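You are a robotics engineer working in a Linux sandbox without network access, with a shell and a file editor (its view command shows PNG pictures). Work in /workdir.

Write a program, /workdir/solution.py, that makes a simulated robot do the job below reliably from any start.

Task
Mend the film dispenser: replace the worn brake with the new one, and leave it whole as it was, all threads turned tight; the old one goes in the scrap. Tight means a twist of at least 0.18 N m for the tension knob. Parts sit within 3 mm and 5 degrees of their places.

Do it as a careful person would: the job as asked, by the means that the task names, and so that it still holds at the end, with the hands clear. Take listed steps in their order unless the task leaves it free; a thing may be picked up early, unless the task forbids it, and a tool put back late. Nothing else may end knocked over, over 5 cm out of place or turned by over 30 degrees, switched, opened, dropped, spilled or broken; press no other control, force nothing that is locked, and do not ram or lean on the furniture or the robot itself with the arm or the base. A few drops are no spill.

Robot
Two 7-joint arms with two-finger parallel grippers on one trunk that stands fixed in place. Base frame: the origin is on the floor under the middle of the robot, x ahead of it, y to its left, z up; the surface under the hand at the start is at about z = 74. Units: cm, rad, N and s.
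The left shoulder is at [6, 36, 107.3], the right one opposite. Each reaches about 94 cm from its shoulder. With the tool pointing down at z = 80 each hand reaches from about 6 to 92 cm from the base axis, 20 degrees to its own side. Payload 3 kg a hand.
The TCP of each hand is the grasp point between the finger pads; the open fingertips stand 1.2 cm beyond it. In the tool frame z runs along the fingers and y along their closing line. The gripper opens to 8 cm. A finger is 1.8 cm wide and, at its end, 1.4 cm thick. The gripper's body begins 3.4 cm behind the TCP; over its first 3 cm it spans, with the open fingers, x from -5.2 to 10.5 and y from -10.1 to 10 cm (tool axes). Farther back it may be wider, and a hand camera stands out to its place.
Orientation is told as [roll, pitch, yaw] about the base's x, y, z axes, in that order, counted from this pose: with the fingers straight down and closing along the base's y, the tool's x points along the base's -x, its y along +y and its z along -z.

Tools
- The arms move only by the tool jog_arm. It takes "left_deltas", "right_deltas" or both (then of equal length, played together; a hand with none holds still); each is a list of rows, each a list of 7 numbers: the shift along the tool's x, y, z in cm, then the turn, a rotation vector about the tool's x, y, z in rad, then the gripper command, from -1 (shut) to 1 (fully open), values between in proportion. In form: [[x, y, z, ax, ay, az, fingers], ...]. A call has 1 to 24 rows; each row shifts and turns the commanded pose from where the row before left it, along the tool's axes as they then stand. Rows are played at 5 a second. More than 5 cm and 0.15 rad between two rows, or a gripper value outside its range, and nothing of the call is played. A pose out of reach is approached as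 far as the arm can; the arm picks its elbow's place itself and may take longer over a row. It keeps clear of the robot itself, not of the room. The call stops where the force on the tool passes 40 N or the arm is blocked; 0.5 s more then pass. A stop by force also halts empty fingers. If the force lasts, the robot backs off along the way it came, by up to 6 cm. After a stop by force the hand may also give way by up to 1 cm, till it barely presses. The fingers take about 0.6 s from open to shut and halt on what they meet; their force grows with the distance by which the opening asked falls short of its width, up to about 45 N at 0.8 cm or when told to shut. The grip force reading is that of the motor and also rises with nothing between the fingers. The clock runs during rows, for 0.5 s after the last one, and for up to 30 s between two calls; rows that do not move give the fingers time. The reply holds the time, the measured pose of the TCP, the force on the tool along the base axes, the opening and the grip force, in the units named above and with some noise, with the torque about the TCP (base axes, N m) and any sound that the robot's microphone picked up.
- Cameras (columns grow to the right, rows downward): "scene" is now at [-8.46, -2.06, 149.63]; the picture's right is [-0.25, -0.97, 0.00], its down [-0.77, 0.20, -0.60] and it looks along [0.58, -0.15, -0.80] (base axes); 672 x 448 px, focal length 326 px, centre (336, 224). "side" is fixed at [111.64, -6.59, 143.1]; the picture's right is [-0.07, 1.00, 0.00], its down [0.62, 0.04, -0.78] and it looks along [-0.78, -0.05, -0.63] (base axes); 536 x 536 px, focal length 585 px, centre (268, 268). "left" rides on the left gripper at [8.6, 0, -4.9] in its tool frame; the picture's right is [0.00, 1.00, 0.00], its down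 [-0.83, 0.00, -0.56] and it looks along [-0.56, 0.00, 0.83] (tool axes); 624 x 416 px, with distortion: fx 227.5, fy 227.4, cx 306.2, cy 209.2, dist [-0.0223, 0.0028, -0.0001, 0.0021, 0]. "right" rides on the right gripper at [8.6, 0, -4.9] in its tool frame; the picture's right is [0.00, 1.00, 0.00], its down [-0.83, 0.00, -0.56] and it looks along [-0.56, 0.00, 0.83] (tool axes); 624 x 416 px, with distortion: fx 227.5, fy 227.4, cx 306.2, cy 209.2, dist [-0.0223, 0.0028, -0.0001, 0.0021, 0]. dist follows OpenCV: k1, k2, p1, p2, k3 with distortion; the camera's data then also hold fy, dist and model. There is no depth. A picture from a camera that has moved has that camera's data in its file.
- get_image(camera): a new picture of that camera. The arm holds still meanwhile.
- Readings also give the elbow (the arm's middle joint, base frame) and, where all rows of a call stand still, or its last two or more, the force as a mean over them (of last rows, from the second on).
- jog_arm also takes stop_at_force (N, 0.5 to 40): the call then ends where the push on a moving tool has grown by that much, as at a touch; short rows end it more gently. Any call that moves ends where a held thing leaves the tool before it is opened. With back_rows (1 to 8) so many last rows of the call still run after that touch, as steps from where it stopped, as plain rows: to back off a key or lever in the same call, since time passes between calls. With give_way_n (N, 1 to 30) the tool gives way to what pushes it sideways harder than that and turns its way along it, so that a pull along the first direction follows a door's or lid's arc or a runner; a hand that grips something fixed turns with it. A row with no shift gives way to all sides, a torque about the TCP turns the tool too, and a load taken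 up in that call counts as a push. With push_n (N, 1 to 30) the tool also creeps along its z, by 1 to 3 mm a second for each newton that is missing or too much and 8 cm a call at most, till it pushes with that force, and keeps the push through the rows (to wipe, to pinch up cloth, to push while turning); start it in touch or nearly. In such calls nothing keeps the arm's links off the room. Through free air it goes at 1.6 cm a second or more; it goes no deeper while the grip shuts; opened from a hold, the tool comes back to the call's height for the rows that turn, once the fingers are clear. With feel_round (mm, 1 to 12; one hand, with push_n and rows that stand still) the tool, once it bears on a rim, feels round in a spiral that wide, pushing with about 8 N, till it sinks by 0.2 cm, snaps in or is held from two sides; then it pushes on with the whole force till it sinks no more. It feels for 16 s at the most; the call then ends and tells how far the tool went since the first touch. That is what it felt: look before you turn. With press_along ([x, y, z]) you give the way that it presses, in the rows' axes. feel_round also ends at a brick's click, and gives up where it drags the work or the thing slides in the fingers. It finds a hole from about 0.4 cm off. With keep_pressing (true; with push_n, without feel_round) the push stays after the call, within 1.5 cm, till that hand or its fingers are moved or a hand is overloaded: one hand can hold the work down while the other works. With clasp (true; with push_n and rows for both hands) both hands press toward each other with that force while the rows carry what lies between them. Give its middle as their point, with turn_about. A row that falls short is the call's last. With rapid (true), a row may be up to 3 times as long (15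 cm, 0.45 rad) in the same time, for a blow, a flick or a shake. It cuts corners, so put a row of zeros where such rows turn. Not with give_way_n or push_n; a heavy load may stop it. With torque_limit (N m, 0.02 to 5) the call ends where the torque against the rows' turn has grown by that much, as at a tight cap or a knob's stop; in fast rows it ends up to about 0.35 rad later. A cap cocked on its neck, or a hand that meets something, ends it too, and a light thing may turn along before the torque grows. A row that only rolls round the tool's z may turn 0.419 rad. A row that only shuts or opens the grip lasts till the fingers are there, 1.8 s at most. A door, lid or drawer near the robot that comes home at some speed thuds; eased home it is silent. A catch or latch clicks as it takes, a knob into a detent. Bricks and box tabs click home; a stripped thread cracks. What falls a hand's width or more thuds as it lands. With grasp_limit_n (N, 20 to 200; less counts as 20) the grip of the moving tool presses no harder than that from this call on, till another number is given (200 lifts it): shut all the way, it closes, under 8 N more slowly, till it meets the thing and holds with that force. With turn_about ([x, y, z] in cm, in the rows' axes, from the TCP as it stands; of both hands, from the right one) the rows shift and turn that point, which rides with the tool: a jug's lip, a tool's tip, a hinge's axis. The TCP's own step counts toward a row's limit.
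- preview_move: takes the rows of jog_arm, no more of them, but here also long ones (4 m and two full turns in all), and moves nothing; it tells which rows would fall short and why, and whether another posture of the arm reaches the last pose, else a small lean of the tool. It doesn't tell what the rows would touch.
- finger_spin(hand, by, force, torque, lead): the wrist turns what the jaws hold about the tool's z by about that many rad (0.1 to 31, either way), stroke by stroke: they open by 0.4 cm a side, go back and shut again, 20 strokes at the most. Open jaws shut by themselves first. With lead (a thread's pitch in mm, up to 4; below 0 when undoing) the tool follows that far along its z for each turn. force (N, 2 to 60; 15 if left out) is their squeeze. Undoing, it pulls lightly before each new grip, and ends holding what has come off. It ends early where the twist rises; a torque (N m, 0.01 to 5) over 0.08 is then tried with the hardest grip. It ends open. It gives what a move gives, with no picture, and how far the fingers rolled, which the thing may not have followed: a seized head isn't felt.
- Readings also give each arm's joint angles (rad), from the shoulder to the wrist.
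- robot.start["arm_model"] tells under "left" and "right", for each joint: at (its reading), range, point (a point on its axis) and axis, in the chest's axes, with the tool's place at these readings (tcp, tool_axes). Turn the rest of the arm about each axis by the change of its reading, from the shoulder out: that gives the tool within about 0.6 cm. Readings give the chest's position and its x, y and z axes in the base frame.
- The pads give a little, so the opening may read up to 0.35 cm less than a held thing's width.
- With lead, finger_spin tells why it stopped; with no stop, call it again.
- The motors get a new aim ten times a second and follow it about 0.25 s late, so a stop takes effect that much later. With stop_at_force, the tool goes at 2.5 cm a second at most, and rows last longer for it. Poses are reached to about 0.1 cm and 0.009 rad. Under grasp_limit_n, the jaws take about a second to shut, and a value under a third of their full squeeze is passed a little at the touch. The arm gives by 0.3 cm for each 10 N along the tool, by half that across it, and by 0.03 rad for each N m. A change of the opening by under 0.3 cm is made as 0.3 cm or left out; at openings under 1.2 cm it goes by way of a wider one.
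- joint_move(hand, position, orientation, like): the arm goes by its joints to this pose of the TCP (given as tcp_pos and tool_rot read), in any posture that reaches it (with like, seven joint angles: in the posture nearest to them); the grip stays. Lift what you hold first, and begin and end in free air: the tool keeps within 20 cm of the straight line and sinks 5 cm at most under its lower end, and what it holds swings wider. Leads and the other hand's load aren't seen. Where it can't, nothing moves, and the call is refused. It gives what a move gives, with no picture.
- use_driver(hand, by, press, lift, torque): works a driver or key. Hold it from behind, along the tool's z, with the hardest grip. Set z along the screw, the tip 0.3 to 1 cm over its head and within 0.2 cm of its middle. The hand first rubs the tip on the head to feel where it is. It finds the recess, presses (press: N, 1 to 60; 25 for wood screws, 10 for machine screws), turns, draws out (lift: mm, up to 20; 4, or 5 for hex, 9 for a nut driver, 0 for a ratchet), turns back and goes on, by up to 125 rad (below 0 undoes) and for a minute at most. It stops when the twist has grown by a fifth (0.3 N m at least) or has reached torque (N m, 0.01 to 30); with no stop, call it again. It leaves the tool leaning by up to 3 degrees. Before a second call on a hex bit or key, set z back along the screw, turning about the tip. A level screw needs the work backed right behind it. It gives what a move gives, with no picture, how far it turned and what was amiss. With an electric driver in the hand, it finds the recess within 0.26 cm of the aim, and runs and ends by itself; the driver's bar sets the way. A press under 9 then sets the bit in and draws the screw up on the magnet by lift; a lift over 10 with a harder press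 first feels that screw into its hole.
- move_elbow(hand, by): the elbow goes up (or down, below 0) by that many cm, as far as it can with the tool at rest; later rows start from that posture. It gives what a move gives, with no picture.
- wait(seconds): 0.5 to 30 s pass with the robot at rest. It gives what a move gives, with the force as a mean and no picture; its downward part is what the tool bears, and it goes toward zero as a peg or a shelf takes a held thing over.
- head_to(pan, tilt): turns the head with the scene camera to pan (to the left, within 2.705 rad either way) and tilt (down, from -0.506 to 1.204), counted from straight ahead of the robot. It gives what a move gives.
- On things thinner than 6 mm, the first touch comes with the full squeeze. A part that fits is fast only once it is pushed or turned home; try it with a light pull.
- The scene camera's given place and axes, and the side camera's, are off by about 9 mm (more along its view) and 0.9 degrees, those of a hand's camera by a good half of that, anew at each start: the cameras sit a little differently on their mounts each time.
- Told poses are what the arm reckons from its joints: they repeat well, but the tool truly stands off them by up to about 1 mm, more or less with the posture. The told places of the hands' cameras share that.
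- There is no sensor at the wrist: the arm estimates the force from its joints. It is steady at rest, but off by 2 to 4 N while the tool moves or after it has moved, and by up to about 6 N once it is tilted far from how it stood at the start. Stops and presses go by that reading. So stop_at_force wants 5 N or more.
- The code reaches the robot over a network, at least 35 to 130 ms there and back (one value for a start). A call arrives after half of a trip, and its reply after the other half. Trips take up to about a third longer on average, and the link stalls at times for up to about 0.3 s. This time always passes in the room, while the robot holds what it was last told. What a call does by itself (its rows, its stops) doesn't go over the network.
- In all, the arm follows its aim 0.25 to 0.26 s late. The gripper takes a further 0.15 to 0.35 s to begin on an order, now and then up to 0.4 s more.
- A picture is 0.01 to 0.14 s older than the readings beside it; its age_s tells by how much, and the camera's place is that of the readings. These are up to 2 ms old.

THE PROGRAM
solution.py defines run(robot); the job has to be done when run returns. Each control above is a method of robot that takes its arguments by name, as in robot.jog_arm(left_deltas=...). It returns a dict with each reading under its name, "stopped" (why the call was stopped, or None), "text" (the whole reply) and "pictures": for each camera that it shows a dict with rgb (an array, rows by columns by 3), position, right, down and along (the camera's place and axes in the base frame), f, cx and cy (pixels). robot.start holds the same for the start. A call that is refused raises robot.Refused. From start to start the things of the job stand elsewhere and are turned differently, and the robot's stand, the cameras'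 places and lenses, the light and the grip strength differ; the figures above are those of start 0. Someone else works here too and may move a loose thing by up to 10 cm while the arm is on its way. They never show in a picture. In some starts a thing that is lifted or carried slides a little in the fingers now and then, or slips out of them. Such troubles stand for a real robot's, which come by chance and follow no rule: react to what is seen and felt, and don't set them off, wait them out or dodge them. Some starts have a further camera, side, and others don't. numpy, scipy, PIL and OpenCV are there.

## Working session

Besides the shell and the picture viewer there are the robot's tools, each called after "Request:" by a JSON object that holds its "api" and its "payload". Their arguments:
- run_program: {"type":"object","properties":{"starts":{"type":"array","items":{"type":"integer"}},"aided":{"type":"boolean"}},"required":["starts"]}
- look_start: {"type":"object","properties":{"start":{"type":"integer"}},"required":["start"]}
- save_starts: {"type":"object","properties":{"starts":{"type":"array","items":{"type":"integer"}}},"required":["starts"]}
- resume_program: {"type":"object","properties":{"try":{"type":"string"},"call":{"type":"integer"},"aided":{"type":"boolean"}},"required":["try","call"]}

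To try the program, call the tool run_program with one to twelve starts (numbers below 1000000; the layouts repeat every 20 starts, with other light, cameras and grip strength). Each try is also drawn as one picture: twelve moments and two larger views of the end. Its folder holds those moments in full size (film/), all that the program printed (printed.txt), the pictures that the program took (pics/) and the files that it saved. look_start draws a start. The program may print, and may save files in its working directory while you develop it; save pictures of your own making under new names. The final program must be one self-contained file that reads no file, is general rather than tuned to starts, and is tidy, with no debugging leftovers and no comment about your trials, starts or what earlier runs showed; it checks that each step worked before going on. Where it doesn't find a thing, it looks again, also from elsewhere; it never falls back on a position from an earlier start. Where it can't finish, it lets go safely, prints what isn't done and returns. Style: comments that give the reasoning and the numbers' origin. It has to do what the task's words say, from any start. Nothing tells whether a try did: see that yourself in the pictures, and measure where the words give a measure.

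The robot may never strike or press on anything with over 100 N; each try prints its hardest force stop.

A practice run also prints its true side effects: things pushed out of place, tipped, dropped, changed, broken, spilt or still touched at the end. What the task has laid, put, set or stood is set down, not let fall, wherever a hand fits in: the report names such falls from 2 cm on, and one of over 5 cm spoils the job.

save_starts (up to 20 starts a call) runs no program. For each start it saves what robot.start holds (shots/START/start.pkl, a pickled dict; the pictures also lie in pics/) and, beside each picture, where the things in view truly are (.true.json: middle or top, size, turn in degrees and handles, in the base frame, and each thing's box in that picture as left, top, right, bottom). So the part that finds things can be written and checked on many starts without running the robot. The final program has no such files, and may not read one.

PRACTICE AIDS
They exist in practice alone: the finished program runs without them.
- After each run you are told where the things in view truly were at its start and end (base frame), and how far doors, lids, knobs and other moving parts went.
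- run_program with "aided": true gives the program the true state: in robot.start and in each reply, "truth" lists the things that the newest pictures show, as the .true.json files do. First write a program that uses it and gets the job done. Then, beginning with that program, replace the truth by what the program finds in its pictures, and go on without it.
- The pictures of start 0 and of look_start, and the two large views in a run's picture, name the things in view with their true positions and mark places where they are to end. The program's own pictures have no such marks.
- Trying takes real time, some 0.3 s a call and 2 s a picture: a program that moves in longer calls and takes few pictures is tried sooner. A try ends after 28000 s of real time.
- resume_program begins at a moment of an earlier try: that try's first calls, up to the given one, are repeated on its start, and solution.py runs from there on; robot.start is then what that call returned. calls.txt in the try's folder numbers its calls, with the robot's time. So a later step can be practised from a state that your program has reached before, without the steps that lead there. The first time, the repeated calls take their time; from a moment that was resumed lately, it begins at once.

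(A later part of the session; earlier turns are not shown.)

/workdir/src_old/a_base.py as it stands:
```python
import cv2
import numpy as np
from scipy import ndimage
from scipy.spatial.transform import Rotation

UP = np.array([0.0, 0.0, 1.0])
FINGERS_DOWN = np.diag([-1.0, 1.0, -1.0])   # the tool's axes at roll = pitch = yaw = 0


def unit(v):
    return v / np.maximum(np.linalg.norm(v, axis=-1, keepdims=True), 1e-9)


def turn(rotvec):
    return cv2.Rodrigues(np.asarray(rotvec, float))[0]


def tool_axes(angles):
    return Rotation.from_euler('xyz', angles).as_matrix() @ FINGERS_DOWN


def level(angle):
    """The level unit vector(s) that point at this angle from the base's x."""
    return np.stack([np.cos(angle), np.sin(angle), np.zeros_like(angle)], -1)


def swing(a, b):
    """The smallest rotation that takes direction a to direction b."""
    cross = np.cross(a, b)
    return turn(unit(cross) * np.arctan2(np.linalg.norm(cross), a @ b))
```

Request:
{"api": "run_program", "payload": {"starts": [4,1,6], "aided": true}}

```text
start 4: the program ran to its end; ended at 368 s after 194 calls; force stops 0; side effects: none; picture: runs/015_start4/film.png
truly, at the start (base frame, cm): film dispenser stand middle [57.4, -6.8, 81.7], turned -100.0 degrees; new brake middle [56.7, -20.2, 75.6], turned 128.0 degrees; narrow film roll middle [57.4, -6.8, 81.8], turned -100.0 degrees; top hub middle [57.4, -6.8, 86.4], turned -100.0 degrees; tension knob middle [57.4, -6.8, 89.2], turned -100.0 degrees; worn brake middle [57.4, -6.8, 77.2], turned -100.0 degrees; scrap top [58.0, 7.8, 74.4], turned 90.0 degrees; caster wheel middle [55.4, 22.5, 81.7], turned to -0.0 degrees (shut 0.0, open 360.0); caster wheel middle [63.4, 22.5, 81.7], turned to 0.0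 degrees (shut 0.0, open 360.0); caster wheel middle [55.4, 29.5, 81.7], turned to -0.0 degrees (shut 0.0, open 360.0); caster wheel middle [63.4, 29.5, 81.7], turned to 0.0 degrees (shut 0.0, open 360.0); screw tin middle [54.5, -36.5, 75.0], turned -100.0 degrees; plain caster middle [54.2, 22.5, 78.4], turned 0.0 degrees; doorstop middle [44.0, -36.5, 75.1], turned 175.0 degrees; brake caster middle [63.2, 22.5, 78.4], turned 0.0 degrees; hook pack middle [64.5, -36.5, 75.0], turned -92.0 degrees
truly, at the end (base frame, cm): film dispenser stand middle [57.3, -6.8, 81.7], turned -102.0 degrees; new brake middle [57.3, -6.8, 77.2], turned 123.0 degrees; narrow film roll middle [57.2, -6.8, 81.8], turned -102.0 degrees; top hub middle [57.3, -6.8, 86.4], turned -102.0 degrees; tension knob middle [57.3, -6.8, 89.2], turned 93.0 degrees; worn brake middle [57.5, 8.7, 76.0], turned -106.0 degrees; scrap top [58.0, 7.8, 74.4], turned 90.0 degrees; scrap tray middle [58.0, 7.8, 75.4], turned -90.0 degrees; caster wheel middle [55.4, 22.5, 81.7], turned to -0.0 degrees (shut 0.0, open 360.0); caster wheel middle [63.4, 22.5, 81.7], turned to 0.0 degrees (shut 0.0, open 360.0); plain caster middle [54.2, 22.5, 78.4], turned 0.0 degrees; brake caster middle [63.2, 22.5, 78.4], turned 0.0 degrees; caster wheel middle [55.4, 29.5, 81.7], turned to -0.0 degrees (shut 0.0, open 360.0); caster wheel middle [63.4, 29.5, 81.7], turned to 0.0 degrees (shut 0.0, open 360.0); caster block middle [58.0, 26.0, 75.7], turned -90.0 degrees; plain caster middle [54.2, 29.5, 78.4], turned 0.0 degrees
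truly, parts that move: caster wheel turns from 0 (shut) to 360 (open) degrees: -0 at the start, -0 to -0 on the way, -0 at the end; caster wheel turns from 0 (shut) to 360 (open) degrees: 0 at the start, 0 to 0 on the way, 0 at the end; caster wheel turns from 0 (shut) to 360 (open) degrees: -0 at the start, -0 to -0 on the way, -0 at the end; caster wheel turns from 0 (shut) to 360 (open) degrees: 0 at the start, 0 to 0 on the way, 0 at the end; caster wheel turns from 0 (shut) to 360 (open) degrees: -0 at the start, -0 to -0 on the way, -0 at the end; red parts box inner wall turns from 90 (shut) to 0 (open) degrees: -0 at the start, -0 to -0 on the way, -0 at the end; red parts box wall top turns from 90 (shut) to 0 (open) degrees: -0 at the start, -0 to -0 on the way, -0 at the end; red parts box front wall turns from 90 (shut) to 0 (open) degrees: -0 at the start, -0 to -0 on the way, -0 at the end
The dispenser is mended.
end 367.7 cpu 15

start 1: the program ran to its end; ended at 409 s after 195 calls; force stops 0; side effects: none; picture: runs/015_start1/film.png
truly, at the start (base frame, cm): film dispenser stand middle [40.8, -3.6, 81.7], turned -93.0 degrees; new brake middle [54.4, -3.3, 75.6], turned -11.0 degrees; narrow film roll middle [40.8, -3.6, 81.8], turned -93.0 degrees; top hub middle [40.8, -3.6, 86.4], turned -93.0 degrees; tension knob middle [40.8, -3.6, 89.2], turned -93.0 degrees; worn brake middle [40.8, -3.6, 77.2], turned -93.0 degrees; scrap top [48.0, 12.8, 74.4], turned 90.0 degrees; caster wheel middle [53.4, 27.5, 81.7], turned to 0.0 degrees (shut 0.0, open 360.0); caster wheel middle [53.4, 34.5, 81.7], turned to 0.0 degrees (shut 0.0, open 360.0); caster wheel middle [45.4, 27.5, 81.7], turned to -0.0 degrees (shut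 0.0, open 360.0); brake caster middle [53.2, 27.5, 78.4], turned 0.0 degrees; caster wheel middle [45.4, 34.5, 81.7], turned to -0.0 degrees (shut 0.0, open 360.0); brake caster middle [53.2, 34.5, 78.4], turned 0.0 degrees; plain caster middle [44.3, 27.5, 78.4], turned 0.0 degrees; caster block middle [48.0, 31.0, 75.7], turned -90.0 degrees; scrap tray middle [48.0, 12.8, 75.4], turned -90.0 degrees
truly, at the end (base frame, cm): film dispenser stand middle [40.7, -3.4, 81.7], turned -105.0 degrees; new brake middle [40.7, -3.4, 77.2], turned 150.0 degrees; narrow film roll middle [40.8, -3.5, 81.8], turned -124.0 degrees; top hub middle [40.8, -3.5, 86.4], turned -126.0 degrees; tension knob middle [40.7, -3.4, 89.2], turned 150.0 degrees; worn brake middle [47.8, 13.1, 76.0], turned 36.0 degrees; scrap top [48.0, 12.8, 74.4], turned 90.0 degrees; scrap tray middle [48.0, 12.8, 75.4], turned -90.0 degrees; caster wheel middle [45.4, 27.5, 81.7], turned to -0.0 degrees (shut 0.0, open 360.0); caster wheel middle [53.4, 27.5, 81.7], turned to 0.0 degrees (shut 0.0, open 360.0); plain caster middle [44.3, 27.5, 78.4], turned 0.0 degrees; brake caster middle [53.2, 27.5, 78.4], turned 0.0 degrees; caster wheel middle [45.4, 34.5, 81.7], turned to -0.0 degrees (shut 0.0, open 360.0); caster wheel middle [53.4, 34.5, 81.7], turned to 0.0 degrees (shut 0.0, open 360.0); caster block middle [48.0, 31.0, 75.7], turned -90.0 degrees; plain caster middle [44.3, 34.5, 78.4], turned 0.0 degrees
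truly, parts that move: caster wheel turns from 0 (shut) to 360 (open) degrees: 0 at the start, 0 to 0 on the way, 0 at the end; caster wheel turns from 0 (shut) to 360 (open) degrees: 0 at the start, 0 to 0 on the way, 0 at the end; caster wheel turns from 0 (shut) to 360 (open) degrees: -0 at the start, -0 to -0 on the way, -0 at the end; caster wheel turns from 0 (shut) to 360 (open) degrees: -0 at the start, -0 to -0 on the way, -0 at the end; caster wheel turns from 0 (shut) to 360 (open) degrees: -0 at the start, -0 to -0 on the way, -0 at the end; red parts box inner wall turns from 90 (shut) to 0 (open) degrees: -0 at the start, -0 to -0 on the way, -0 at the end; red parts box wall top turns from 90 (shut) to 0 (open) degrees: -0 at the start, -0 to -0 on the way, -0 at the end
The dispenser is mended.
end 408.8 cpu 15

start 6: the program ran to its end; ended at 426 s after 218 calls; force stops 0; side effects: none; picture: runs/015_start6/film.png
truly, at the start (base frame, cm): film dispenser stand middle [46.9, -1.4, 81.7], turned -93.0 degrees; new brake middle [40.0, -16.0, 75.6], turned 94.0 degrees; narrow film roll middle [46.9, -1.4, 81.8], turned -93.0 degrees; top hub middle [46.9, -1.4, 86.4], turned -93.0 degrees; tension knob middle [46.9, -1.4, 89.2], turned -93.0 degrees; worn brake middle [46.9, -1.4, 77.2], turned -93.0 degrees; scrap top [48.0, 17.8, 74.4], turned 90.0 degrees; caster wheel middle [53.4, 32.5, 81.7], turned to 0.0 degrees (shut 0.0, open 360.0); caster wheel middle [53.4, 39.5, 81.7], turned to 0.0 degrees (shut 0.0, open 360.0); caster wheel middle [45.4, 32.5, 81.7], turned to -0.0 degrees (shut 0.0, open 360.0); dispenser leaflet middle [72.4, 8.3, 87.3], turned -101.0 degrees; brake caster middle [53.2, 32.5,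 78.4], turned 0.0 degrees; screw tin middle [44.5, -26.5, 75.0], turned -100.0 degrees; hook pack middle [54.5, -26.5, 75.0], turned -92.0 degrees; caster wheel middle [45.4, 39.5, 81.7], turned to -0.0 degrees (shut 0.0, open 360.0); pin pack middle [51.5, -34.2, 75.0], turned -84.0 degrees
truly, at the end (base frame, cm): film dispenser stand middle [47.0, -1.3, 81.7], turned -100.0 degrees; new brake middle [47.0, -1.3, 77.2], turned 85.0 degrees; narrow film roll middle [47.1, -1.3, 81.8], turned -117.0 degrees; top hub middle [47.1, -1.3, 86.4], turned -117.0 degrees; tension knob middle [47.0, -1.3, 89.2], turned 168.0 degrees; worn brake middle [48.0, 18.0, 76.0], turned 37.0 degrees; scrap top [48.0, 17.8, 74.4], turned 90.0 degrees; scrap tray middle [48.0, 17.8, 75.4], turned -90.0 degrees; caster wheel middle [45.4, 32.5, 81.7], turned to -0.0 degrees (shut 0.0, open 360.0); caster wheel middle [53.4, 32.5, 81.7], turned to 0.0 degrees (shut 0.0, open 360.0); plain caster middle [44.2, 32.5, 78.4], turned 0.0 degrees; brake caster middle [53.2, 32.5, 78.4], turned 0.0 degrees; dispenser leaflet middle [72.4, 8.3, 87.3], turned -101.0 degrees; caster wheel middle [45.4, 39.5, 81.7], turned to -0.0 degrees (shut 0.0, open 360.0); caster wheel middle [53.4, 39.5, 81.7], turned to 0.0 degrees (shut 0.0, open 360.0); caster block middle [48.0, 36.0, 75.7], turned -90.0 degrees
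truly, parts that move: caster wheel turns from 0 (shut) to 360 (open) degrees: 0 at the start, 0 to 0 on the way, 0 at the end; caster wheel turns from 0 (shut) to 360 (open) degrees: 0 at the start, 0 to 0 on the way, 0 at the end; caster wheel turns from 0 (shut) to 360 (open) degrees: -0 at the start, -0 to -0 on the way, -0 at the end; caster wheel turns from 0 (shut) to 360 (open) degrees: -0 at the start, -0 to -0 on the way, -0 at the end; caster wheel turns from 0 (shut) to 360 (open) degrees: -0 at the start, -0 to -0 on the way, -0 at the end; red parts box inner wall turns from 90 (shut) to 0 (open) degrees: -0 at the start, -0 to -0 on the way, -0 at the end; red parts box wall top turns from 90 (shut) to 0 (open) degrees: -0 at the start, -0 to -0 on the way, -0 at the end; red parts box left front ear turns from 90 (shut) to 0 (open) degrees: -0 at the start, -0 to -0 on the way, -0 at the end
The dispenser is mended.
end 425.5 cpu 15
```

```bash
cd /workdir && python3 summ.py 015; for s in 4 1 6; do sed -n '/> tighten/,$p' runs/015_start$s/log.txt | cut -c1-170 | grep -v "travel" | sed -n '7,40p'; done
```

```text
== runs/015_start1 ['The dispenser is mended.', 'end 408.8 cpu 15']
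   twists 0.45
== runs/015_start4 ['The dispenser is mended.', 'end 367.7 cpu 15']
   twists 0.57
== runs/015_start6 ['The dispenser is mended.', 'end 425.5 cpu 15']
   twists 0.13 0.17 0.50
  174 jog_ 307.6 57.12 -6.79 89.67 | -0.00 -0.01 2.52 F 1 -2 -2 Tz 0.05 w 5.77 0 knob -151.0 89.4 stand -101.0
  175 fing 348.0 57.34 -6.87 89.46 | 0.00 -0.01 1.54 F 1 -4 -2 Tz 0.1 w 6.62 0 knob 98.0 89.2 stand -102.0 fingers rolled: 8.011 strokes: 5 stopped: the twist at the wris
  176 jog_ 349.1 57.34 -6.86 89.46 | 0.00 -0.01 1.54 F 1 -4 -2 Tz 0.11 w 5.81 0 knob 98.0 89.2 stand -102.0
  177 jog_ 350.3 57.34 -6.87 89.46 | 0.00 -0.01 1.45 F 0 -3 -1 Tz -0.07 w 5.81 0 knob 98.0 89.2 stand -102.0
  178 wait 351.3 57.35 -6.88 89.46 | 0.00 -0.01 1.45 F 0 -3 -1 Tz -0.06 w 5.81 0 knob 98.0 89.2 stand -102.0
  179 jog_ 353.4 57.33 -6.87 89.46 | 0.00 -0.01 1.45 F 1 -4 -1 Tz -0.11 w 4.25 33 knob 98.0 89.2 stand -102.0
  180 jog_ 354.5 57.33 -6.87 89.46 | 0.00 -0.01 1.37 F 1 -3 -1 Tz 0.52 w 4.25 33 knob 94.0 89.2 stand -102.0
  181 wait 355.6 57.33 -6.87 89.46 | 0.00 -0.01 1.37 F 0 -3 -1 Tz 0.51 w 4.25 33 knob 93.0 89.2 stand -102.0
= holding_twist 0.57
  182 jog_ 356.9 57.33 -6.87 89.46 | 0.00 -0.01 1.36 F 0 -3 -1 Tz 0.01 w 6.73 0 knob 93.0 89.2 stand -102.0
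  183 jog_ 358.3 57.32 -6.92 97.44 | 0.00 -0.01 1.36 F 1 -2 -1 Tz -0.17 w 6.73 0 knob 93.0 89.2 stand -102.0
> check  358.3
  185 jog_ 359.9 64.33 -10.24 96.02 | -0.00 0.00 2.70 F 0 -4 -0 Tz 0.06 w 6.73 0 
  186 pic 23 check
  188 jog_ 362.6 49.28 -5.33 96.01 | 0.00 -0.00 -0.19 F 1 -3 -3 Tz 0.04 w 6.73 0 
  189 pic 24 check
= measure_stand True 0.96/0 0.02/0 ERR stand -0.11 0.00 -0.09 tilt 0.0/0
  191 jog_ 364.8 52.27 2.24 87.93 | 0.00 0.00 0.79 F 1 -2 -2 Tz -0.04 w 6.73 0 
  192 pic 25 check
= measure_loose True 0.88/0 0.46/0 ERR worn brake -0.12 -0.02 -0.04 tilt 0.0/0
= check 
> let_go  364.8
  193 jog_ 366.0 52.28 2.24 87.94 | 0.00 0.00 0.78 F 0 -2 -2 Tz -0.01 w 7.96 0 
  194 jog_ 367.7 52.28 2.24 101.95 | 0.00 0.00 0.78 F 0 -2 -2 Tz -0.04 w 7.96 0 
  175 jog_ 335.6 40.91 -3.65 89.78 | -0.00 0.00 2.74 F -1 2 -1 Tz 0.27 w 5.75 0 knob 175.0 89.5 stand -96.0
  176 fing 387.4 40.80 -3.40 89.48 | 0.00 0.02 0.34 F -2 2 0 Tz 0.27 w 6.55 0 knob 154.0 89.2 stand -105.0 fingers rolled: 12.671 strokes: 6 stopped: the twist at the wri
  177 jog_ 388.7 40.80 -3.40 89.48 | 0.00 0.02 0.34 F -2 2 0 Tz 0.26 w 5.85 0 knob 154.0 89.2 stand -105.0
  178 jog_ 390.0 40.80 -3.41 89.48 | 0.00 0.02 0.25 F -2 2 -0 Tz 0.33 w 5.85 0 knob 154.0 89.2 stand -105.0
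  179 wait 391.1 40.80 -3.42 89.48 | 0.00 0.02 0.26 F -2 2 -0 Tz 0.33 w 5.85 0 knob 154.0 89.2 stand -105.0
  180 jog_ 392.9 40.80 -3.41 89.48 | 0.00 0.02 0.26 F -2 1 -0 Tz 0.31 w 4.33 34 knob 154.0 89.2 stand -105.0
  181 jog_ 394.2 40.80 -3.41 89.48 | 0.00 0.02 0.18 F 1 -1 -0 Tz 0.9 w 4.33 34 knob 150.0 89.2 stand -105.0
  182 wait 395.4 40.80 -3.41 89.48 | 0.00 0.02 0.18 F 0 -1 -0 Tz 0.78 w 4.33 34 knob 150.0 89.2 stand -105.0
= holding_twist 0.45
  183 jog_ 396.6 40.80 -3.41 89.48 | 0.00 0.02 0.16 F 1 1 -1 Tz 0.3 w 6.83 0 knob 150.0 89.2 stand -105.0
  184 jog_ 398.0 40.82 -3.34 97.47 | 0.00 0.02 0.16 F -1 -0 -2 Tz 0.29 w 6.83 0 knob 150.0 89.2 stand -105.0
> check  398.0
  186 jog_ 399.5 32.82 -3.98 96.08 | 0.00 -0.00 0.05 F -0 2 0 Tz 0.1 w 6.83 0 
  187 pic 23 check
  189 jog_ 402.4 48.73 -5.19 96.10 | 0.00 0.00 2.94 F -1 1 -1 Tz 0.15 w 6.83 0 
  190 pic 24 check
= measure_stand True 0.96/0 0.01/0 ERR stand -0.04 -0.06 0.02 tilt 0.0/0
  192 jog_ 405.4 43.23 6.38 88.07 | 0.00 -0.00 0.95 F -1 -1 -2 Tz 0.06 w 6.83 0 
  193 pic 25 check
= measure_loose True 0.90/0 0.34/0 ERR worn brake -0.12 -0.02 0.07 tilt 0.0/0
= check 
> let_go  405.4
  194 jog_ 406.9 43.26 6.31 88.07 | 0.00 -0.00 0.95 F -2 -0 -1 Tz 0.14 w 8.0 0 
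  195 jog_ 408.8 43.31 6.30 101.99 | -0.00 0.00 0.95 F 0 -2 -2 Tz 0.18 w 8.0 0 
  186 jog_ 338.1 47.43 -1.13 89.81 | -0.00 -0.00 2.69 F 1 0 0 Tz 0.12 w 5.81 0 knob 129.0 89.5 stand -97.0
  187 fing 389.3 47.11 -1.12 89.55 | 0.00 -0.00 1.34 F 1 1 1 Tz -0.07 w 6.66 0 knob -178.0 89.2 stand -99.0 fingers rolled: 11.798 strokes: 6 stopped: the twist at the wr
  188 jog_ 390.5 47.11 -1.12 89.55 | 0.00 -0.00 1.34 F 1 1 1 Tz -0.07 w 5.85 0 knob -178.0 89.2 stand -99.0
  189 jog_ 391.7 47.11 -1.14 89.53 | 0.00 -0.00 1.25 F 0 1 0 Tz 0.0 w 5.85 0 knob -178.0 89.2 stand -99.0
  190 wait 392.8 47.12 -1.14 89.53 | 0.00 -0.00 1.25 F 0 1 0 Tz -0.01 w 5.85 0 knob -178.0 89.2 stand -99.0
  191 jog_ 394.5 47.11 -1.14 89.53 | 0.00 -0.00 1.25 F 0 1 0 Tz 0.02 w 4.33 23 knob -178.0 89.2 stand -99.0
  192 jog_ 395.7 47.12 -1.14 89.53 | 0.00 -0.00 1.18 F 2 2 0 Tz 0.1 w 4.33 23 knob 177.0 89.2 stand -99.0
  193 wait 396.8 47.12 -1.14 89.53 | 0.00 -0.00 1.17 F 1 2 0 Tz 0.12 w 4.33 23 knob 177.0 89.2 stand -99.0
= holding_twist 0.13
  194 jog_ 398.0 47.12 -1.14 89.53 | 0.00 -0.00 1.16 F 1 2 0 Tz 0.02 w 5.85 0 knob 177.0 89.2 stand -99.0
  195 jog_ 399.2 47.13 -1.07 89.52 | 0.00 0.00 1.07 F 0 0 0 Tz 0.08 w 5.85 0 knob 177.0 89.2 stand -99.0
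  196 wait 400.3 47.13 -1.07 89.51 | 0.00 0.00 1.07 F 0 0 0 Tz 0.1 w 5.85 0 knob 177.0 89.2 stand -99.0
  197 jog_ 402.0 47.16 -1.09 89.52 | 0.00 -0.00 1.07 F 4 1 0 Tz 0.05 w 4.37 23 knob 177.0 89.2 stand -99.0
  198 jog_ 403.2 47.12 -1.13 89.52 | 0.00 0.00 1.00 F 1 -0 1 Tz 0.34 w 4.4 23 knob 173.0 89.2 stand -100.0
  199 wait 404.3 47.12 -1.13 89.52 | 0.00 0.00 0.99 F -1 0 1 Tz 0.27 w 4.4 23 knob 172.0 89.2 stand -100.0
= holding_twist 0.17
  200 jog_ 405.5 47.12 -1.13 89.52 | 0.00 0.00 0.98 F 0 2 1 Tz 0.04 w 5.77 0 knob 172.0 89.2 stand -100.0
  201 jog_ 406.8 47.12 -1.14 89.51 | 0.00 0.00 0.90 F 0 1 1 Tz 0.02 w 5.77 0 knob 172.0 89.2 stand -100.0
  202 wait 407.9 47.12 -1.13 89.51 | 0.00 0.00 0.90 F 0 1 1 Tz 0.02 w 5.77 0 knob 172.0 89.2 stand -100.0
  203 jog_ 409.6 47.14 -1.14 89.51 | 0.00 0.00 0.90 F 0 1 1 Tz 0.06 w 4.4 23 knob 172.0 89.2 stand -100.0
  204 jog_ 410.8 47.15 -1.15 89.51 | 0.00 0.00 0.82 F 1 1 0 Tz 0.57 w 4.4 23 knob 168.0 89.2 stand -100.0
  205 wait 411.9 47.15 -1.15 89.51 | 0.00 0.00 0.82 F 1 1 1 Tz 0.52 w 4.4 23 knob 168.0 89.2 stand -100.0
= holding_twist 0.50
  206 jog_ 413.1 47.14 -1.15 89.50 | 0.00 0.00 0.80 F 0 2 0 Tz 0.01 w 6.88 0 knob 168.0 89.2 stand -100.0
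  207 jog_ 414.4 47.06 -1.14 97.57 | 0.00 0.00 0.80 F 1 0 -0 Tz -0.07 w 6.88 0 knob 168.0 89.2 stand -100.0
> check  414.4
  209 jog_ 416.0 39.30 -1.09 96.13 | 0.00 0.00 0.00 F -0 -0 1 Tz -0.01 w 6.88 0 
  210 pic 24 check
  212 jog_ 419.1 55.07 -3.04 103.08 | 0.00 0.00 2.89 F -0 0 0 Tz 0.0 w 6.88 0 
  213 pic 25 check
= measure_stand True 0.98/0 0.04/0 ERR stand 0.09 0.23 0.01 tilt 0.0/0
  215 jog_ 422.3 43.68 11.20 88.10 | 0.00 0.00 0.99 F -0 1 2 Tz 0.0 w 6.88 0 
  216 pic 26 check
= measure_loose True 0.89/0 0.51/0 ERR worn brake 0.10 0.21 0.06 tilt 0.0/0
```

```bash
cd /workdir; ls; wc -l src/*; cat build.sh; cat src/a_base.py src/b_parts.py src/c_view.py
```

```text
__pycache__
body.py
build.sh
dv.py
kin_t.py
lib0.py
lib1.py
mont.py
pics
runs
shots
solution.py
src
src_old
start0
summ.py
t.py
t2.py
v
   60 src/a_base.py
  156 src/b_parts.py
  221 src/c_view.py
   84 src/d_map.py
  121 src/e_hand.py
  125 src/f_plan.py
  674 src/g_job.py
   92 src/z_dev.py
 1533 total
#!/bin/bash
cd /workdir; if [ "$1" = final ]; then cat src/[a-g]_*.py > solution.py; else cat src/[a-g]_*.py src/z_dev.py > solution.py; fi; python3 -m py_compile solution.py && wc -l solution.py
"""Mend the film dispenser: swap its worn brake for the new one.

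The dispenser is a round stand with a threaded rod. On the rod sit, from below, the brake, the
film roll with the top hub in it, and the tension knob. The right hand unscrews the knob, stands
knob and roll on the table, sets the worn brake in the scrap tray, and builds the stack up again
on the new brake.

Parts are found by fitting their known outlines to the pictures of the hand's camera. The job
runs as a loop that always does the step which the state of things calls for, so a part that was
moved, has slid or has fallen only adds steps: it is looked for, stood up and taken again.

Units are cm, rad and N; places are in the base frame unless a name or comment says otherwise.
"""
import cv2
import numpy as np
from scipy import ndimage
from scipy.spatial.transform import Rotation

TABLE = 74.0                                # height of the table's top, as given
UP = np.array([0.0, 0.0, 1.0])
FINGERS_DOWN = np.diag([-1.0, 1.0, -1.0])   # the tool's axes at roll = pitch = yaw = 0


class Trouble(Exception):
    """A step did not work."""


class Dropped(Trouble):
    """The part has left the fingers."""


def unit(v):
    return v / np.maximum(np.linalg.norm(v, axis=-1, keepdims=True), 1e-9)


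def apart(a, b):
    """The distance between places, seen from above."""
    return np.linalg.norm((a - b)[..., :2], axis=-1)


def level(angle):
    """The level unit vector(s) that point at this angle from the base's x."""
    return np.stack([np.cos(angle), np.sin(angle), np.zeros_like(angle)], -1)


def circle(count):
    return level(np.arange(count) * 2 * np.pi / count)


def grid(steps):
    """Level shifts: all pairs of these steps along x and y."""
    return np.stack(np.meshgrid(steps, steps, [0], indexing='ij'), -1).reshape(-1, 3)


def turn(rotvec):
    return cv2.Rodrigues(np.asarray(rotvec, float))[0]


def tool_axes(angles):
    return Rotation.from_euler('xyz', angles).as_matrix() @ FINGERS_DOWN


# ---------------------------------------------------------------- the parts

class Kind:
    """A kind of part, as a pile of cylinders (radius, foot, top) with its underside at 0.

    lying is the angle of its axis from upright when it lies on its side, lobes the share by
    which a six-lobed rim strays from its circle, blur how well its outline is defined (cm).
    """

    def __init__(self, name, colour, cylinders, lying=np.pi / 2, lobes=0.0, blur=0.1):
        self.name, self.colour, self.lying, self.lobes, self.blur = name, colour, lying, lobes, blur
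        self.cylinders = np.array(cylinders, float)
        self.radius = self.cylinders[:, 0].max()
        self.height = self.cylinders[:, 2].max()

    def width_at(self, height):
        """What the fingers close on at this height; their tips reach 1.2 cm beyond the TCP."""
        radius, foot, top = self.cylinders.T
        return 2 * radius[(foot < height + 1.2) & (top > height - 1.2)].max()


# The sizes are those of this make of dispenser. A brake is a flange with a chamfered boss on it
# (under the new one's flange is a dark pad, 3 mm thick), the hub the same the other way up. On
# its side either rests on both rims, which slants its axis by about 27 degrees.
DISC = Kind('stand', 'blue', [(6.82, 0.2, 0.85)])
ROD = Kind('rod', None, [(0.5, 0.85, 15.3)])
WORN = Kind('worn brake', 'brown', [(2.7, 0, 1.2), (1.8, 1.2, 2.9), (1.55, 2.9, 3.2)], lying=2.04)
NEW = Kind('new brake', 'orange', [(2.7, 0.3, 1.2), (1.8, 1.2, 2.9), (1.55, 2.9, 3.2)], lying=2.04)
ROLL = Kind('film roll', 'green', [(2.9, 0, 10)])
HUB = Kind('top hub', 'white', [(1.8, 0, 2), (2.7, 2, 3.2)], lying=1.1)
KNOB = Kind('tension knob', 'black', [(1.5, 0, 0.8), (2.19, 0.8, 2.4)], lobes=0.045)
TRAY = Kind('scrap tray', 'grey', [(7.5, 0, 2.8)], blur=0.35)
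FINGER = Kind('finger', None, [(1.25, -1.0, 1.3), (1.6, -3.5, -1.0)])

SEAT = {DISC: 0, ROD: 0, WORN: 1.6, NEW: 1.6, ROLL: 2.8, HUB: 10.8, KNOB: 14.0}   # over the table
THREAD = 0.9        # the knob stands this much over its seat where its thread begins
LEAD = 0.15         # the rod's thread is M10 x 1.5
TRAY_FLOOR = 0.4


class Body:
    """A part with a pose: the middle of its underside, and its axes (z is its own axis)."""

    def __init__(self, kind, foot, axes=np.eye(3)):
        self.kind, self.foot, self.axes = kind, np.array(foot, float), axes

    @property
    def axis(self):
        return self.axes[:, 2]

    @property
    def middle(self):
        return self.at(self.kind.height / 2)

    @property
    def lowest(self):
        radius, foot, top = self.kind.cylinders.T
        rims = np.minimum(foot * self.axis[2], top * self.axis[2]) - radius * np.hypot(*self.axis[:2])
        return self.foot[2] + min(rims.min(), 0)

    def at(self, height):
        return self.foot + height * self.axis

    def moved(self, shift, rotation=np.eye(3), pivot=0.0):
        return type(self)(self.kind, pivot + rotation @ (self.foot - pivot) + shift, rotation @ self.axes)

    def seen_from(self, pos, axes):
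        """The same body in the frame of a tool with this place and these axes."""
        return self.moved(-pos).moved(0, axes.T)

    def reversed(self):
        return self.moved(0, turn(np.pi * self.axes[:, 0]), self.middle)

    def resting_on(self, spot):
        return self.moved(spot - [*self.middle[:2], self.lowest])

    def gap_to(self, points):
        """How far the points lie outside the footprint."""
        spine = self.at(np.linspace(0, self.kind.height, 5)[:, None])
        return apart(points[..., None, :], spine).min(-1) - self.kind.radius

    def depth(self, eye, rays):
        """How far each unit ray from the eye goes till it meets this body (inf: never)."""
        radius, foot, top = self.kind.cylinders.T
        o, d = (eye - self.foot) @ self.axes, rays @ self.axes
        a = (d[:, :2] ** 2).sum(1)[:, None] + 1e-12
        b = (d[:, :2] @ o[:2])[:, None]
        root = b * b - a * (o[:2] @ o[:2] - radius ** 2)
        half = np.sqrt(np.maximum(root, 0))
        caps = (np.array([foot, top])[:, None] - o[2]) / (d[:, 2:] + 1e-12)
        near = np.maximum((-b - half) / a, caps.min(0))
        far = np.minimum((-b + half) / a, caps.max(0))
        return np.where((root > 0) & (near < far) & (near > 0), near, np.inf).min(1)

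    def contour(self, eye):
        """Points on the rims and on the flanks' outlines: on the plain cylinders, on the lobed
        shape, and 1 mm within the body; and the outline's direction at each."""
        o = (eye - self.foot) @ self.axes
        rim = np.linspace(0, 2 * np.pi, 60, endpoint=False)
        rows = []
        for r, foot, top in self.kind.cylinders:
            rows += [np.c_[rim, np.tile([r, z, inward], (60, 1))] for z, inward in ((foot, 1), (top, -1))]
            if np.hypot(*o[:2]) > r and not self.kind.lobes:
                for side in (-1, 1):
                    angle = np.arctan2(o[1], o[0]) + side * np.arccos(r / np.hypot(*o[:2]))
                    rows += [[[angle, r, z, 0]] for z in np.arange(foot + 0.2, top - 0.1, 0.3)]
        angle, r, z, inward = np.vstack(rows).T[:, :, None]
        out = level(angle[:, 0])
        plain = out * r + z * UP
        lobed = plain + out * r * self.kind.lobes * np.cos(6 * angle) * (r == self.kind.radius)
        inner = plain + 0.1 * (inward * UP - out)
        tangent = np.where(inward != 0, np.cross(UP, out), UP)
        return (*(p @ self.axes.T + self.foot for p in (plain, lobed, inner)), tangent @ self.axes.T)


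class Tray(Body):
    """The scrap tray: an open box with a 3 mm rim and rounded corners, which the outline skips."""
    HALF = np.array([4.8, 6.3])

    def gap_to(self, points):
        return (abs((points - self.foot) @ self.axes[:, :2]) - self.HALF).max(-1)

    def depth(self, eye, rays):
        o, d = (eye - self.foot) @ self.axes, rays @ self.axes
        walls = (np.array([[*-self.HALF, 0], [*self.HALF, self.kind.height]])[:, None] - o) / (d + 1e-12)
        near, far = walls.min(0).max(1), walls.max(0).min(1)
        return np.where((near < far) & (near > 0), near, np.inf)

    def contour(self, eye):
        out = np.repeat(circle(4), 24, 0)
        tangent = np.cross(UP, out)
        along, top = np.tile(np.linspace(-0.8, 0.8, 12), 8)[:, None], np.arange(96)[:, None] // 12 % 2
        plain = (out + along * tangent) * [*self.HALF, 0] + top * self.kind.height * UP
        inner = plain - 0.1 * out + (0.1 - 0.2 * top) * UP
        return (*(p @ self.axes.T + self.foot for p in (plain, plain, inner)), tangent @ self.axes.T)


def stack(foot, kinds):
    """The stand at this place with these parts in their seats."""
    return [Body(kind, foot + SEAT[kind] * UP) for kind in (DISC, ROD, *kinds)]


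def hub_in(roll):
    return Body(HUB, roll.at(SEAT[HUB] - SEAT[ROLL]), roll.axes)


def ways_to_rest(kind, spot):
    """A part on this spot: upright, upside down, and on its side in twelve directions."""
    headings = np.arange(12) * np.pi / 6
    if kind is TRAY:
        return [Tray(TRAY, spot, turn(UP * heading / 2)) for heading in headings]
    upright = Body(kind, spot)
    lying = [upright.moved(0, turn(UP * heading) @ turn([0, kind.lying, 0])) for heading in headings]
    return [body.resting_on(spot) for body in (upright, upright.reversed(), *lying)]


# ---------------------------------------------------------------- pictures

# The parts' colours as log(red / green) and log(blue / green), against the picture's median:
# such ratios stay the same under any brightness or colour cast.
CHROMA = {'blue': (-0.26, 0.32), 'green': (-0.36, -0.17), 'orange': (0.58, -0.58), 'brown': (0.3, -0.17)}
# Colourless parts are told by how much darker than the table they are at least, in log brightness.
DARKER = {'black': 0.4, 'grey': 0.35, 'white': -0.2}
# The mix of log red, green and blue that falls on the way out of a part of each colour.
TINT = {'blue': (-1, 0, 1), 'orange': (1, 0, -1), 'brown': (1, 0, -1), 'green': (-0.7, 1, -0.3),
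        'white': (1, 0, 0), 'black': (-0.3, -0.3, -0.4), 'grey': (-0.3, -0.3, -0.4)}


class View:
    """A picture with its camera. mount is how far the camera sits off its told place: a shift
    and a rotation vector in its own axes."""

    def __init__(self, picture, mount=np.zeros(6), fingers=()):
        self.rgb = cv2.GaussianBlur(np.float32(picture['rgb']), (0, 0), 0.7)
        self.told_axes = np.column_stack([picture[k] for k in ('right', 'down', 'along')])
        self.told_eye = np.array(picture['position'], float)
        self.focal = np.array([picture['f'], picture.get('fy', picture['f'])])
        self.centre = np.array([picture['cx'], picture['cy']])
        self.dist = np.array(picture.get('dist', np.zeros(5)), float)
        self.fingers = list(fingers)
        logs = np.log(self.rgb + 8)     # the 8 keeps the grain of dark pixels out of the ratios
        self.light = logs.mean(2)
        self.chroma = logs[..., ::2] - logs[..., 1:2]
        self.chroma -= np.median(self.chroma[::4, ::4].reshape(-1, 2), 0)
        self.likeness = {}
        self.remount(mount)

    def remount(self, mount):
        self.mount = mount
        self.eye = self.told_eye + self.told_axes @ mount[:3]
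        self.axes = self.told_axes @ turn(mount[3:])

    def scale(self, point):
        """Pixels for each cm at this point."""
        return self.focal[0] / np.linalg.norm(point - self.eye)

    def project(self, points):
        """The pixels of points, by OpenCV's lens model; those behind the camera land far outside."""
        local = (points - self.eye) @ self.axes
        x, y = np.moveaxis(np.clip(local[..., :2] / np.maximum(local[..., 2:], 1e-3), -3, 3), -1, 0)
        k1, k2, p1, p2, k3 = self.dist
        rr = np.minimum(x * x + y * y, 4)
        gain = 1 + rr * (k1 + rr * (k2 + rr * k3))
        bent = np.stack([x * gain + 2 * p1 * x * y + p2 * (rr + 2 * x * x),
                         y * gain + p1 * (rr + 2 * y * y) + 2 * p2 * x * y], -1)
        return np.where(local[..., 2:] > 0.5, bent * self.focal + self.centre, -1e3)

    def inside(self, pixels, margin=2):
        return ((pixels > margin) & (pixels < np.array(self.rgb.shape[1::-1]) - 1 - margin)).all(-1)

    @staticmethod
    def sample(image, pixels):
        flat = np.float32(pixels.reshape(-1, 2))
        rows = np.resize(flat, (len(flat) // 1000 + 1, 1000, 2))    # remap limits its side lengths
        values = cv2.remap(image, rows, None, cv2.INTER_LINEAR).reshape(-1, *image.shape[2:])
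        return values[:len(flat)].reshape(pixels.shape[:-1] + image.shape[2:])

    def first_hit(self, points, bodies):
        """Which of the bodies shows in the direction of each point (-1: none), and how far off."""
        rays = unit(points - self.eye)
        depths = np.array([b.depth(self.eye, rays) for b in [*bodies, *self.fingers]])
        return np.where(np.isfinite(depths.min(0)), depths.argmin(0), -1), depths.min(0)

    def outline(self, index, bodies):
        """The visible outline of one of the bodies: its points, with their outward normals in the
        picture and in space. A point is on it if the body shows just within it and not beyond."""
        plain, points, inner, tangent = bodies[index].contour(self.eye)
        out = unit(np.cross(tangent, plain - self.eye))
        out *= np.sign(((plain - inner) * out).sum(1))[:, None]
        within = self.first_hit(plain - 0.02 * out, bodies)[0]
        beyond, depth = self.first_hit(plain + 0.04 * out, bodies)
        pixels = self.project(points)
        keep = ((within == index) & (beyond != index) & self.inside(pixels, 8)
                & (depth > np.linalg.norm(plain - self.eye, axis=1) - 0.3))
        normal = unit(self.project(points + 0.02 * tangent) - pixels)[:, ::-1] * [1, -1]
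        normal *= np.sign(((self.project(points + 0.02 * out) - pixels) * normal).sum(1))[:, None]
        return points[keep], normal[keep], out[keep]

    def like(self, colour):
        """Two maps: one that steps up by about 1 into this colour, one that rules other colours out."""
        if colour not in self.likeness:
            if colour in CHROMA:
                # Half the colour's strength is enough; its hue may be off by some 25 degrees.
                c = np.array(CHROMA[colour])
                along, across = self.chroma @ c / (c @ c), self.chroma @ (c[::-1] * [1, -1]) / (c @ c)
                like = np.clip(4 * along - 1, 0, 1) * np.clip(3 - 5 * abs(across) / np.maximum(along, 0.1), 0, 1)
                maps = like, np.ones_like(like)
            else:
                tinted = np.linalg.norm(self.chroma, axis=2)
                maps = -self.light / DARKER[colour], np.clip(3.5 - tinted / 0.06, 0, 1)
            self.likeness[colour] = np.float32(np.dstack(maps))
        return self.likeness[colour]

    def contrast(self, body, others=(), shifts=np.zeros((1, 3))):
        """For each shift of the body: its colour just inside its outline, less that just outside."""
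        points, _, out = self.outline(0, [body, *others])
        if len(points) < 20:
            return np.zeros(len(shifts))
        gap = max(0.45, 2.5 / self.scale(body.foot))    # wider than the blur and the search's steps
        inner, outer = (self.project(points + side * gap * out + shifts[:, None]) for side in (-1, 1))
        like = self.like(body.kind.colour)
        within, beyond = self.sample(like, inner), self.sample(like, outer)
        return (np.clip(within - beyond, -1, 1)[..., 0] * within[..., 1] * self.inside(outer)).mean(1)

    def edges(self, points, normals, colour, reach):
        """Along each normal, the nearest clear step out of this colour: its pixel and its weight."""
        steps = np.arange(-reach - 1, reach + 1.1, 0.5)
        pixels = self.project(points)
        lines = pixels[:, None] + steps[:, None] * normals[:, None]
        sideways = normals[:, None, ::-1] * [1, -1]
        rgb = sum(self.sample(self.rgb, lines + k * sideways) for k in (-1, 0, 1)) / 3
        # Grain grows with the root of the brightness; in these units it stays under about 0.4.
        slope = np.linalg.norm(rgb[:, 2:] - rgb[:, :-2], axis=2) / np.sqrt(rgb[:, 1:-1].mean(2) + 10)
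        tint = np.log(rgb + 8) @ TINT[colour]
        slope *= tint[:, 2:] < tint[:, :-2]
        peak = (slope[:, 1:-1] >= slope[:, :-2]) & (slope[:, 1:-1] >= slope[:, 2:])
        score = peak * np.sqrt(slope[:, 1:-1]) * np.exp(-0.5 * (steps[2:-2] / reach) ** 2)
        k, i = score.argmax(1), np.arange(len(points))
        a, b, c = slope[i, k], slope[i, k + 1], slope[i, k + 2]
        offset = steps[k + 2] + 0.25 * np.clip((a - c) / np.minimum(a - 2 * b + c, -1e-6), -1, 1)
        return pixels + offset[:, None] * normals, np.clip(b - 0.4, 0, 1) * peak[i, k]


def fit(views, bodies, shift, tilt=(0, 0, 0), axes=np.eye(3), mount=np.zeros(6), others=(), reaches=(3, 2, 2)):
    """Move the bodies, as one, till their outlines lie on the edges in the views.

    shift and tilt (along and about axes) and mount tell how far off each number may be; 0 holds it
    fixed. Each round looks for edges within its reach (pixels) and takes robust Gauss-Newton steps.
    Returns the moved bodies, and the share of their outline that has met an edge.
    """
    spread = np.r_[shift, tilt, mount].astype(float)
    free = np.flatnonzero(spread)
    pivot, mounted = bodies[0].middle, views[0].mount

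    def apply(x):
        for view in views:
            view.remount(mounted + x[6:])
        return axes @ x[:3], turn(axes @ x[3:6])

    def misses(x):
        move, rotation = apply(x)
        return np.concatenate([((view.project(points @ rotation.T + pivot + move) - seen) * normals).sum(1)
                               for view, points, normals, seen, _ in matches])

    x = np.zeros(12)
    for reach in reaches:
        move, rotation = apply(x)
        placed = [b.moved(move, rotation, pivot) for b in bodies]
        matches = []
        for view in views:
            for index, body in enumerate(placed):
                points, normals, _ = view.outline(index, [*placed, *others])
                if body.kind.colour and len(points):
                    matches.append((view, (points - pivot - move) @ rotation, normals,
                                    *view.edges(points, normals, body.kind.colour, reach)))
        if not matches:
            apply(0 * x)
            return bodies, 0.0
        clear = np.concatenate([m[4] for m in matches])
        slopes = np.column_stack([misses(x + 1e-3 * spread * np.eye(12)[i]) for i in free])
        slopes = (slopes - misses(x)[:, None]) / 1e-3
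        for _ in range(4):
            miss = misses(x)
            weight = clear / (1 + (miss / (0.3 * reach)) ** 2) / 2
            x[free] -= spread[free] * np.linalg.solve(slopes.T @ (slopes * weight[:, None]) + np.eye(len(free)),
                                                      slopes.T @ (weight * miss) + x[free] / spread[free])
    met = np.exp(-2 * (misses(x) / reaches[-1]) ** 2) * (clear > 0)
    return [b.moved(*apply(x), pivot) for b in bodies], float(met.mean())


def spun(views, knob, others=()):
    """The knob turned about its own axis so that its six lobes lie as in the views."""
    turned = [Body(KNOB, knob.foot, knob.axes @ turn(UP * a)) for a in np.radians(range(0, 60, 6))]
    return max(turned, key=lambda b: fit(views, [b], [0.1] * 3, others=others, reaches=(3, 2))[1])


def refine(views, body, shift, tilt, others):
    """Fit a part that is known to within 6 mm. Its score (0 to 1) is how much of its outline
    meets an edge, times how well its colour stands out."""
    kind = body.kind
    reaches = np.maximum(np.maximum([0.6, 0.4, 0.2, 0.1], kind.blur) * views[0].scale(body.foot), 2).round()
    (body,), quality = fit(views, [body], shift, tilt, others=others, reaches=reaches)
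    if kind is KNOB:
        (body,), quality = fit(views, [spun(views, body, others)], shift, tilt, others=others, reaches=reaches[2:])
    return body, quality * np.mean([view.contrast(body, others)[0] for view in views])


def search(view, poses, radius, others=(), count=3):
    """The places within radius where a part, in one of these poses, stands out best.

    An outline keeps its shape over a few cm, so it is worked out once for each tile of 6 cm and
    tried there in steps of 5 mm. Tiles that are all of one colour are skipped.
    """
    kind, fine = poses[0].kind, grid(np.arange(-2.75, 3, 0.5))
    found = []
    for tile in grid(6.0 * np.arange(-round(radius / 6), round(radius / 6) + 1)):
        around = view.project(poses[0].middle + tile + fine * (1 + kind.radius / 3))
        if np.linalg.norm(tile) < radius + 3 and view.sample(view.like(kind.colour), around)[:, 0].std() > 0.1:
            for pose in poses:
                scores = view.contrast(pose.moved(tile), others, fine)
                found.append((pose.moved(tile + fine[scores.argmax()]), scores.max()))
    best = []
    for body, score in sorted(found, key=lambda f: -f[1]):
        if score > 0.25 and len(best) < count and all(apart(body.middle, b.middle) > 3 for b, _ in best):
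            best.append((body, score))
    return best


def locate(view, poses, radius, others=(), slack=0.05):
    """The best fitting part near these poses, with its score, or (None, 0). One view tells no
    height, so that is held to within slack. Only what isn't round from above may turn."""
    turning = 0.1 * (poses[0].kind is TRAY or abs(poses[0].axis[2]) < 0.9)
    results = [refine([view], body, (1, 1, slack), (0, 0, turning), others)
               for body, _ in search(view, poses, radius, others)]
    return max(results, key=lambda r: r[1], default=(None, 0.0))
```

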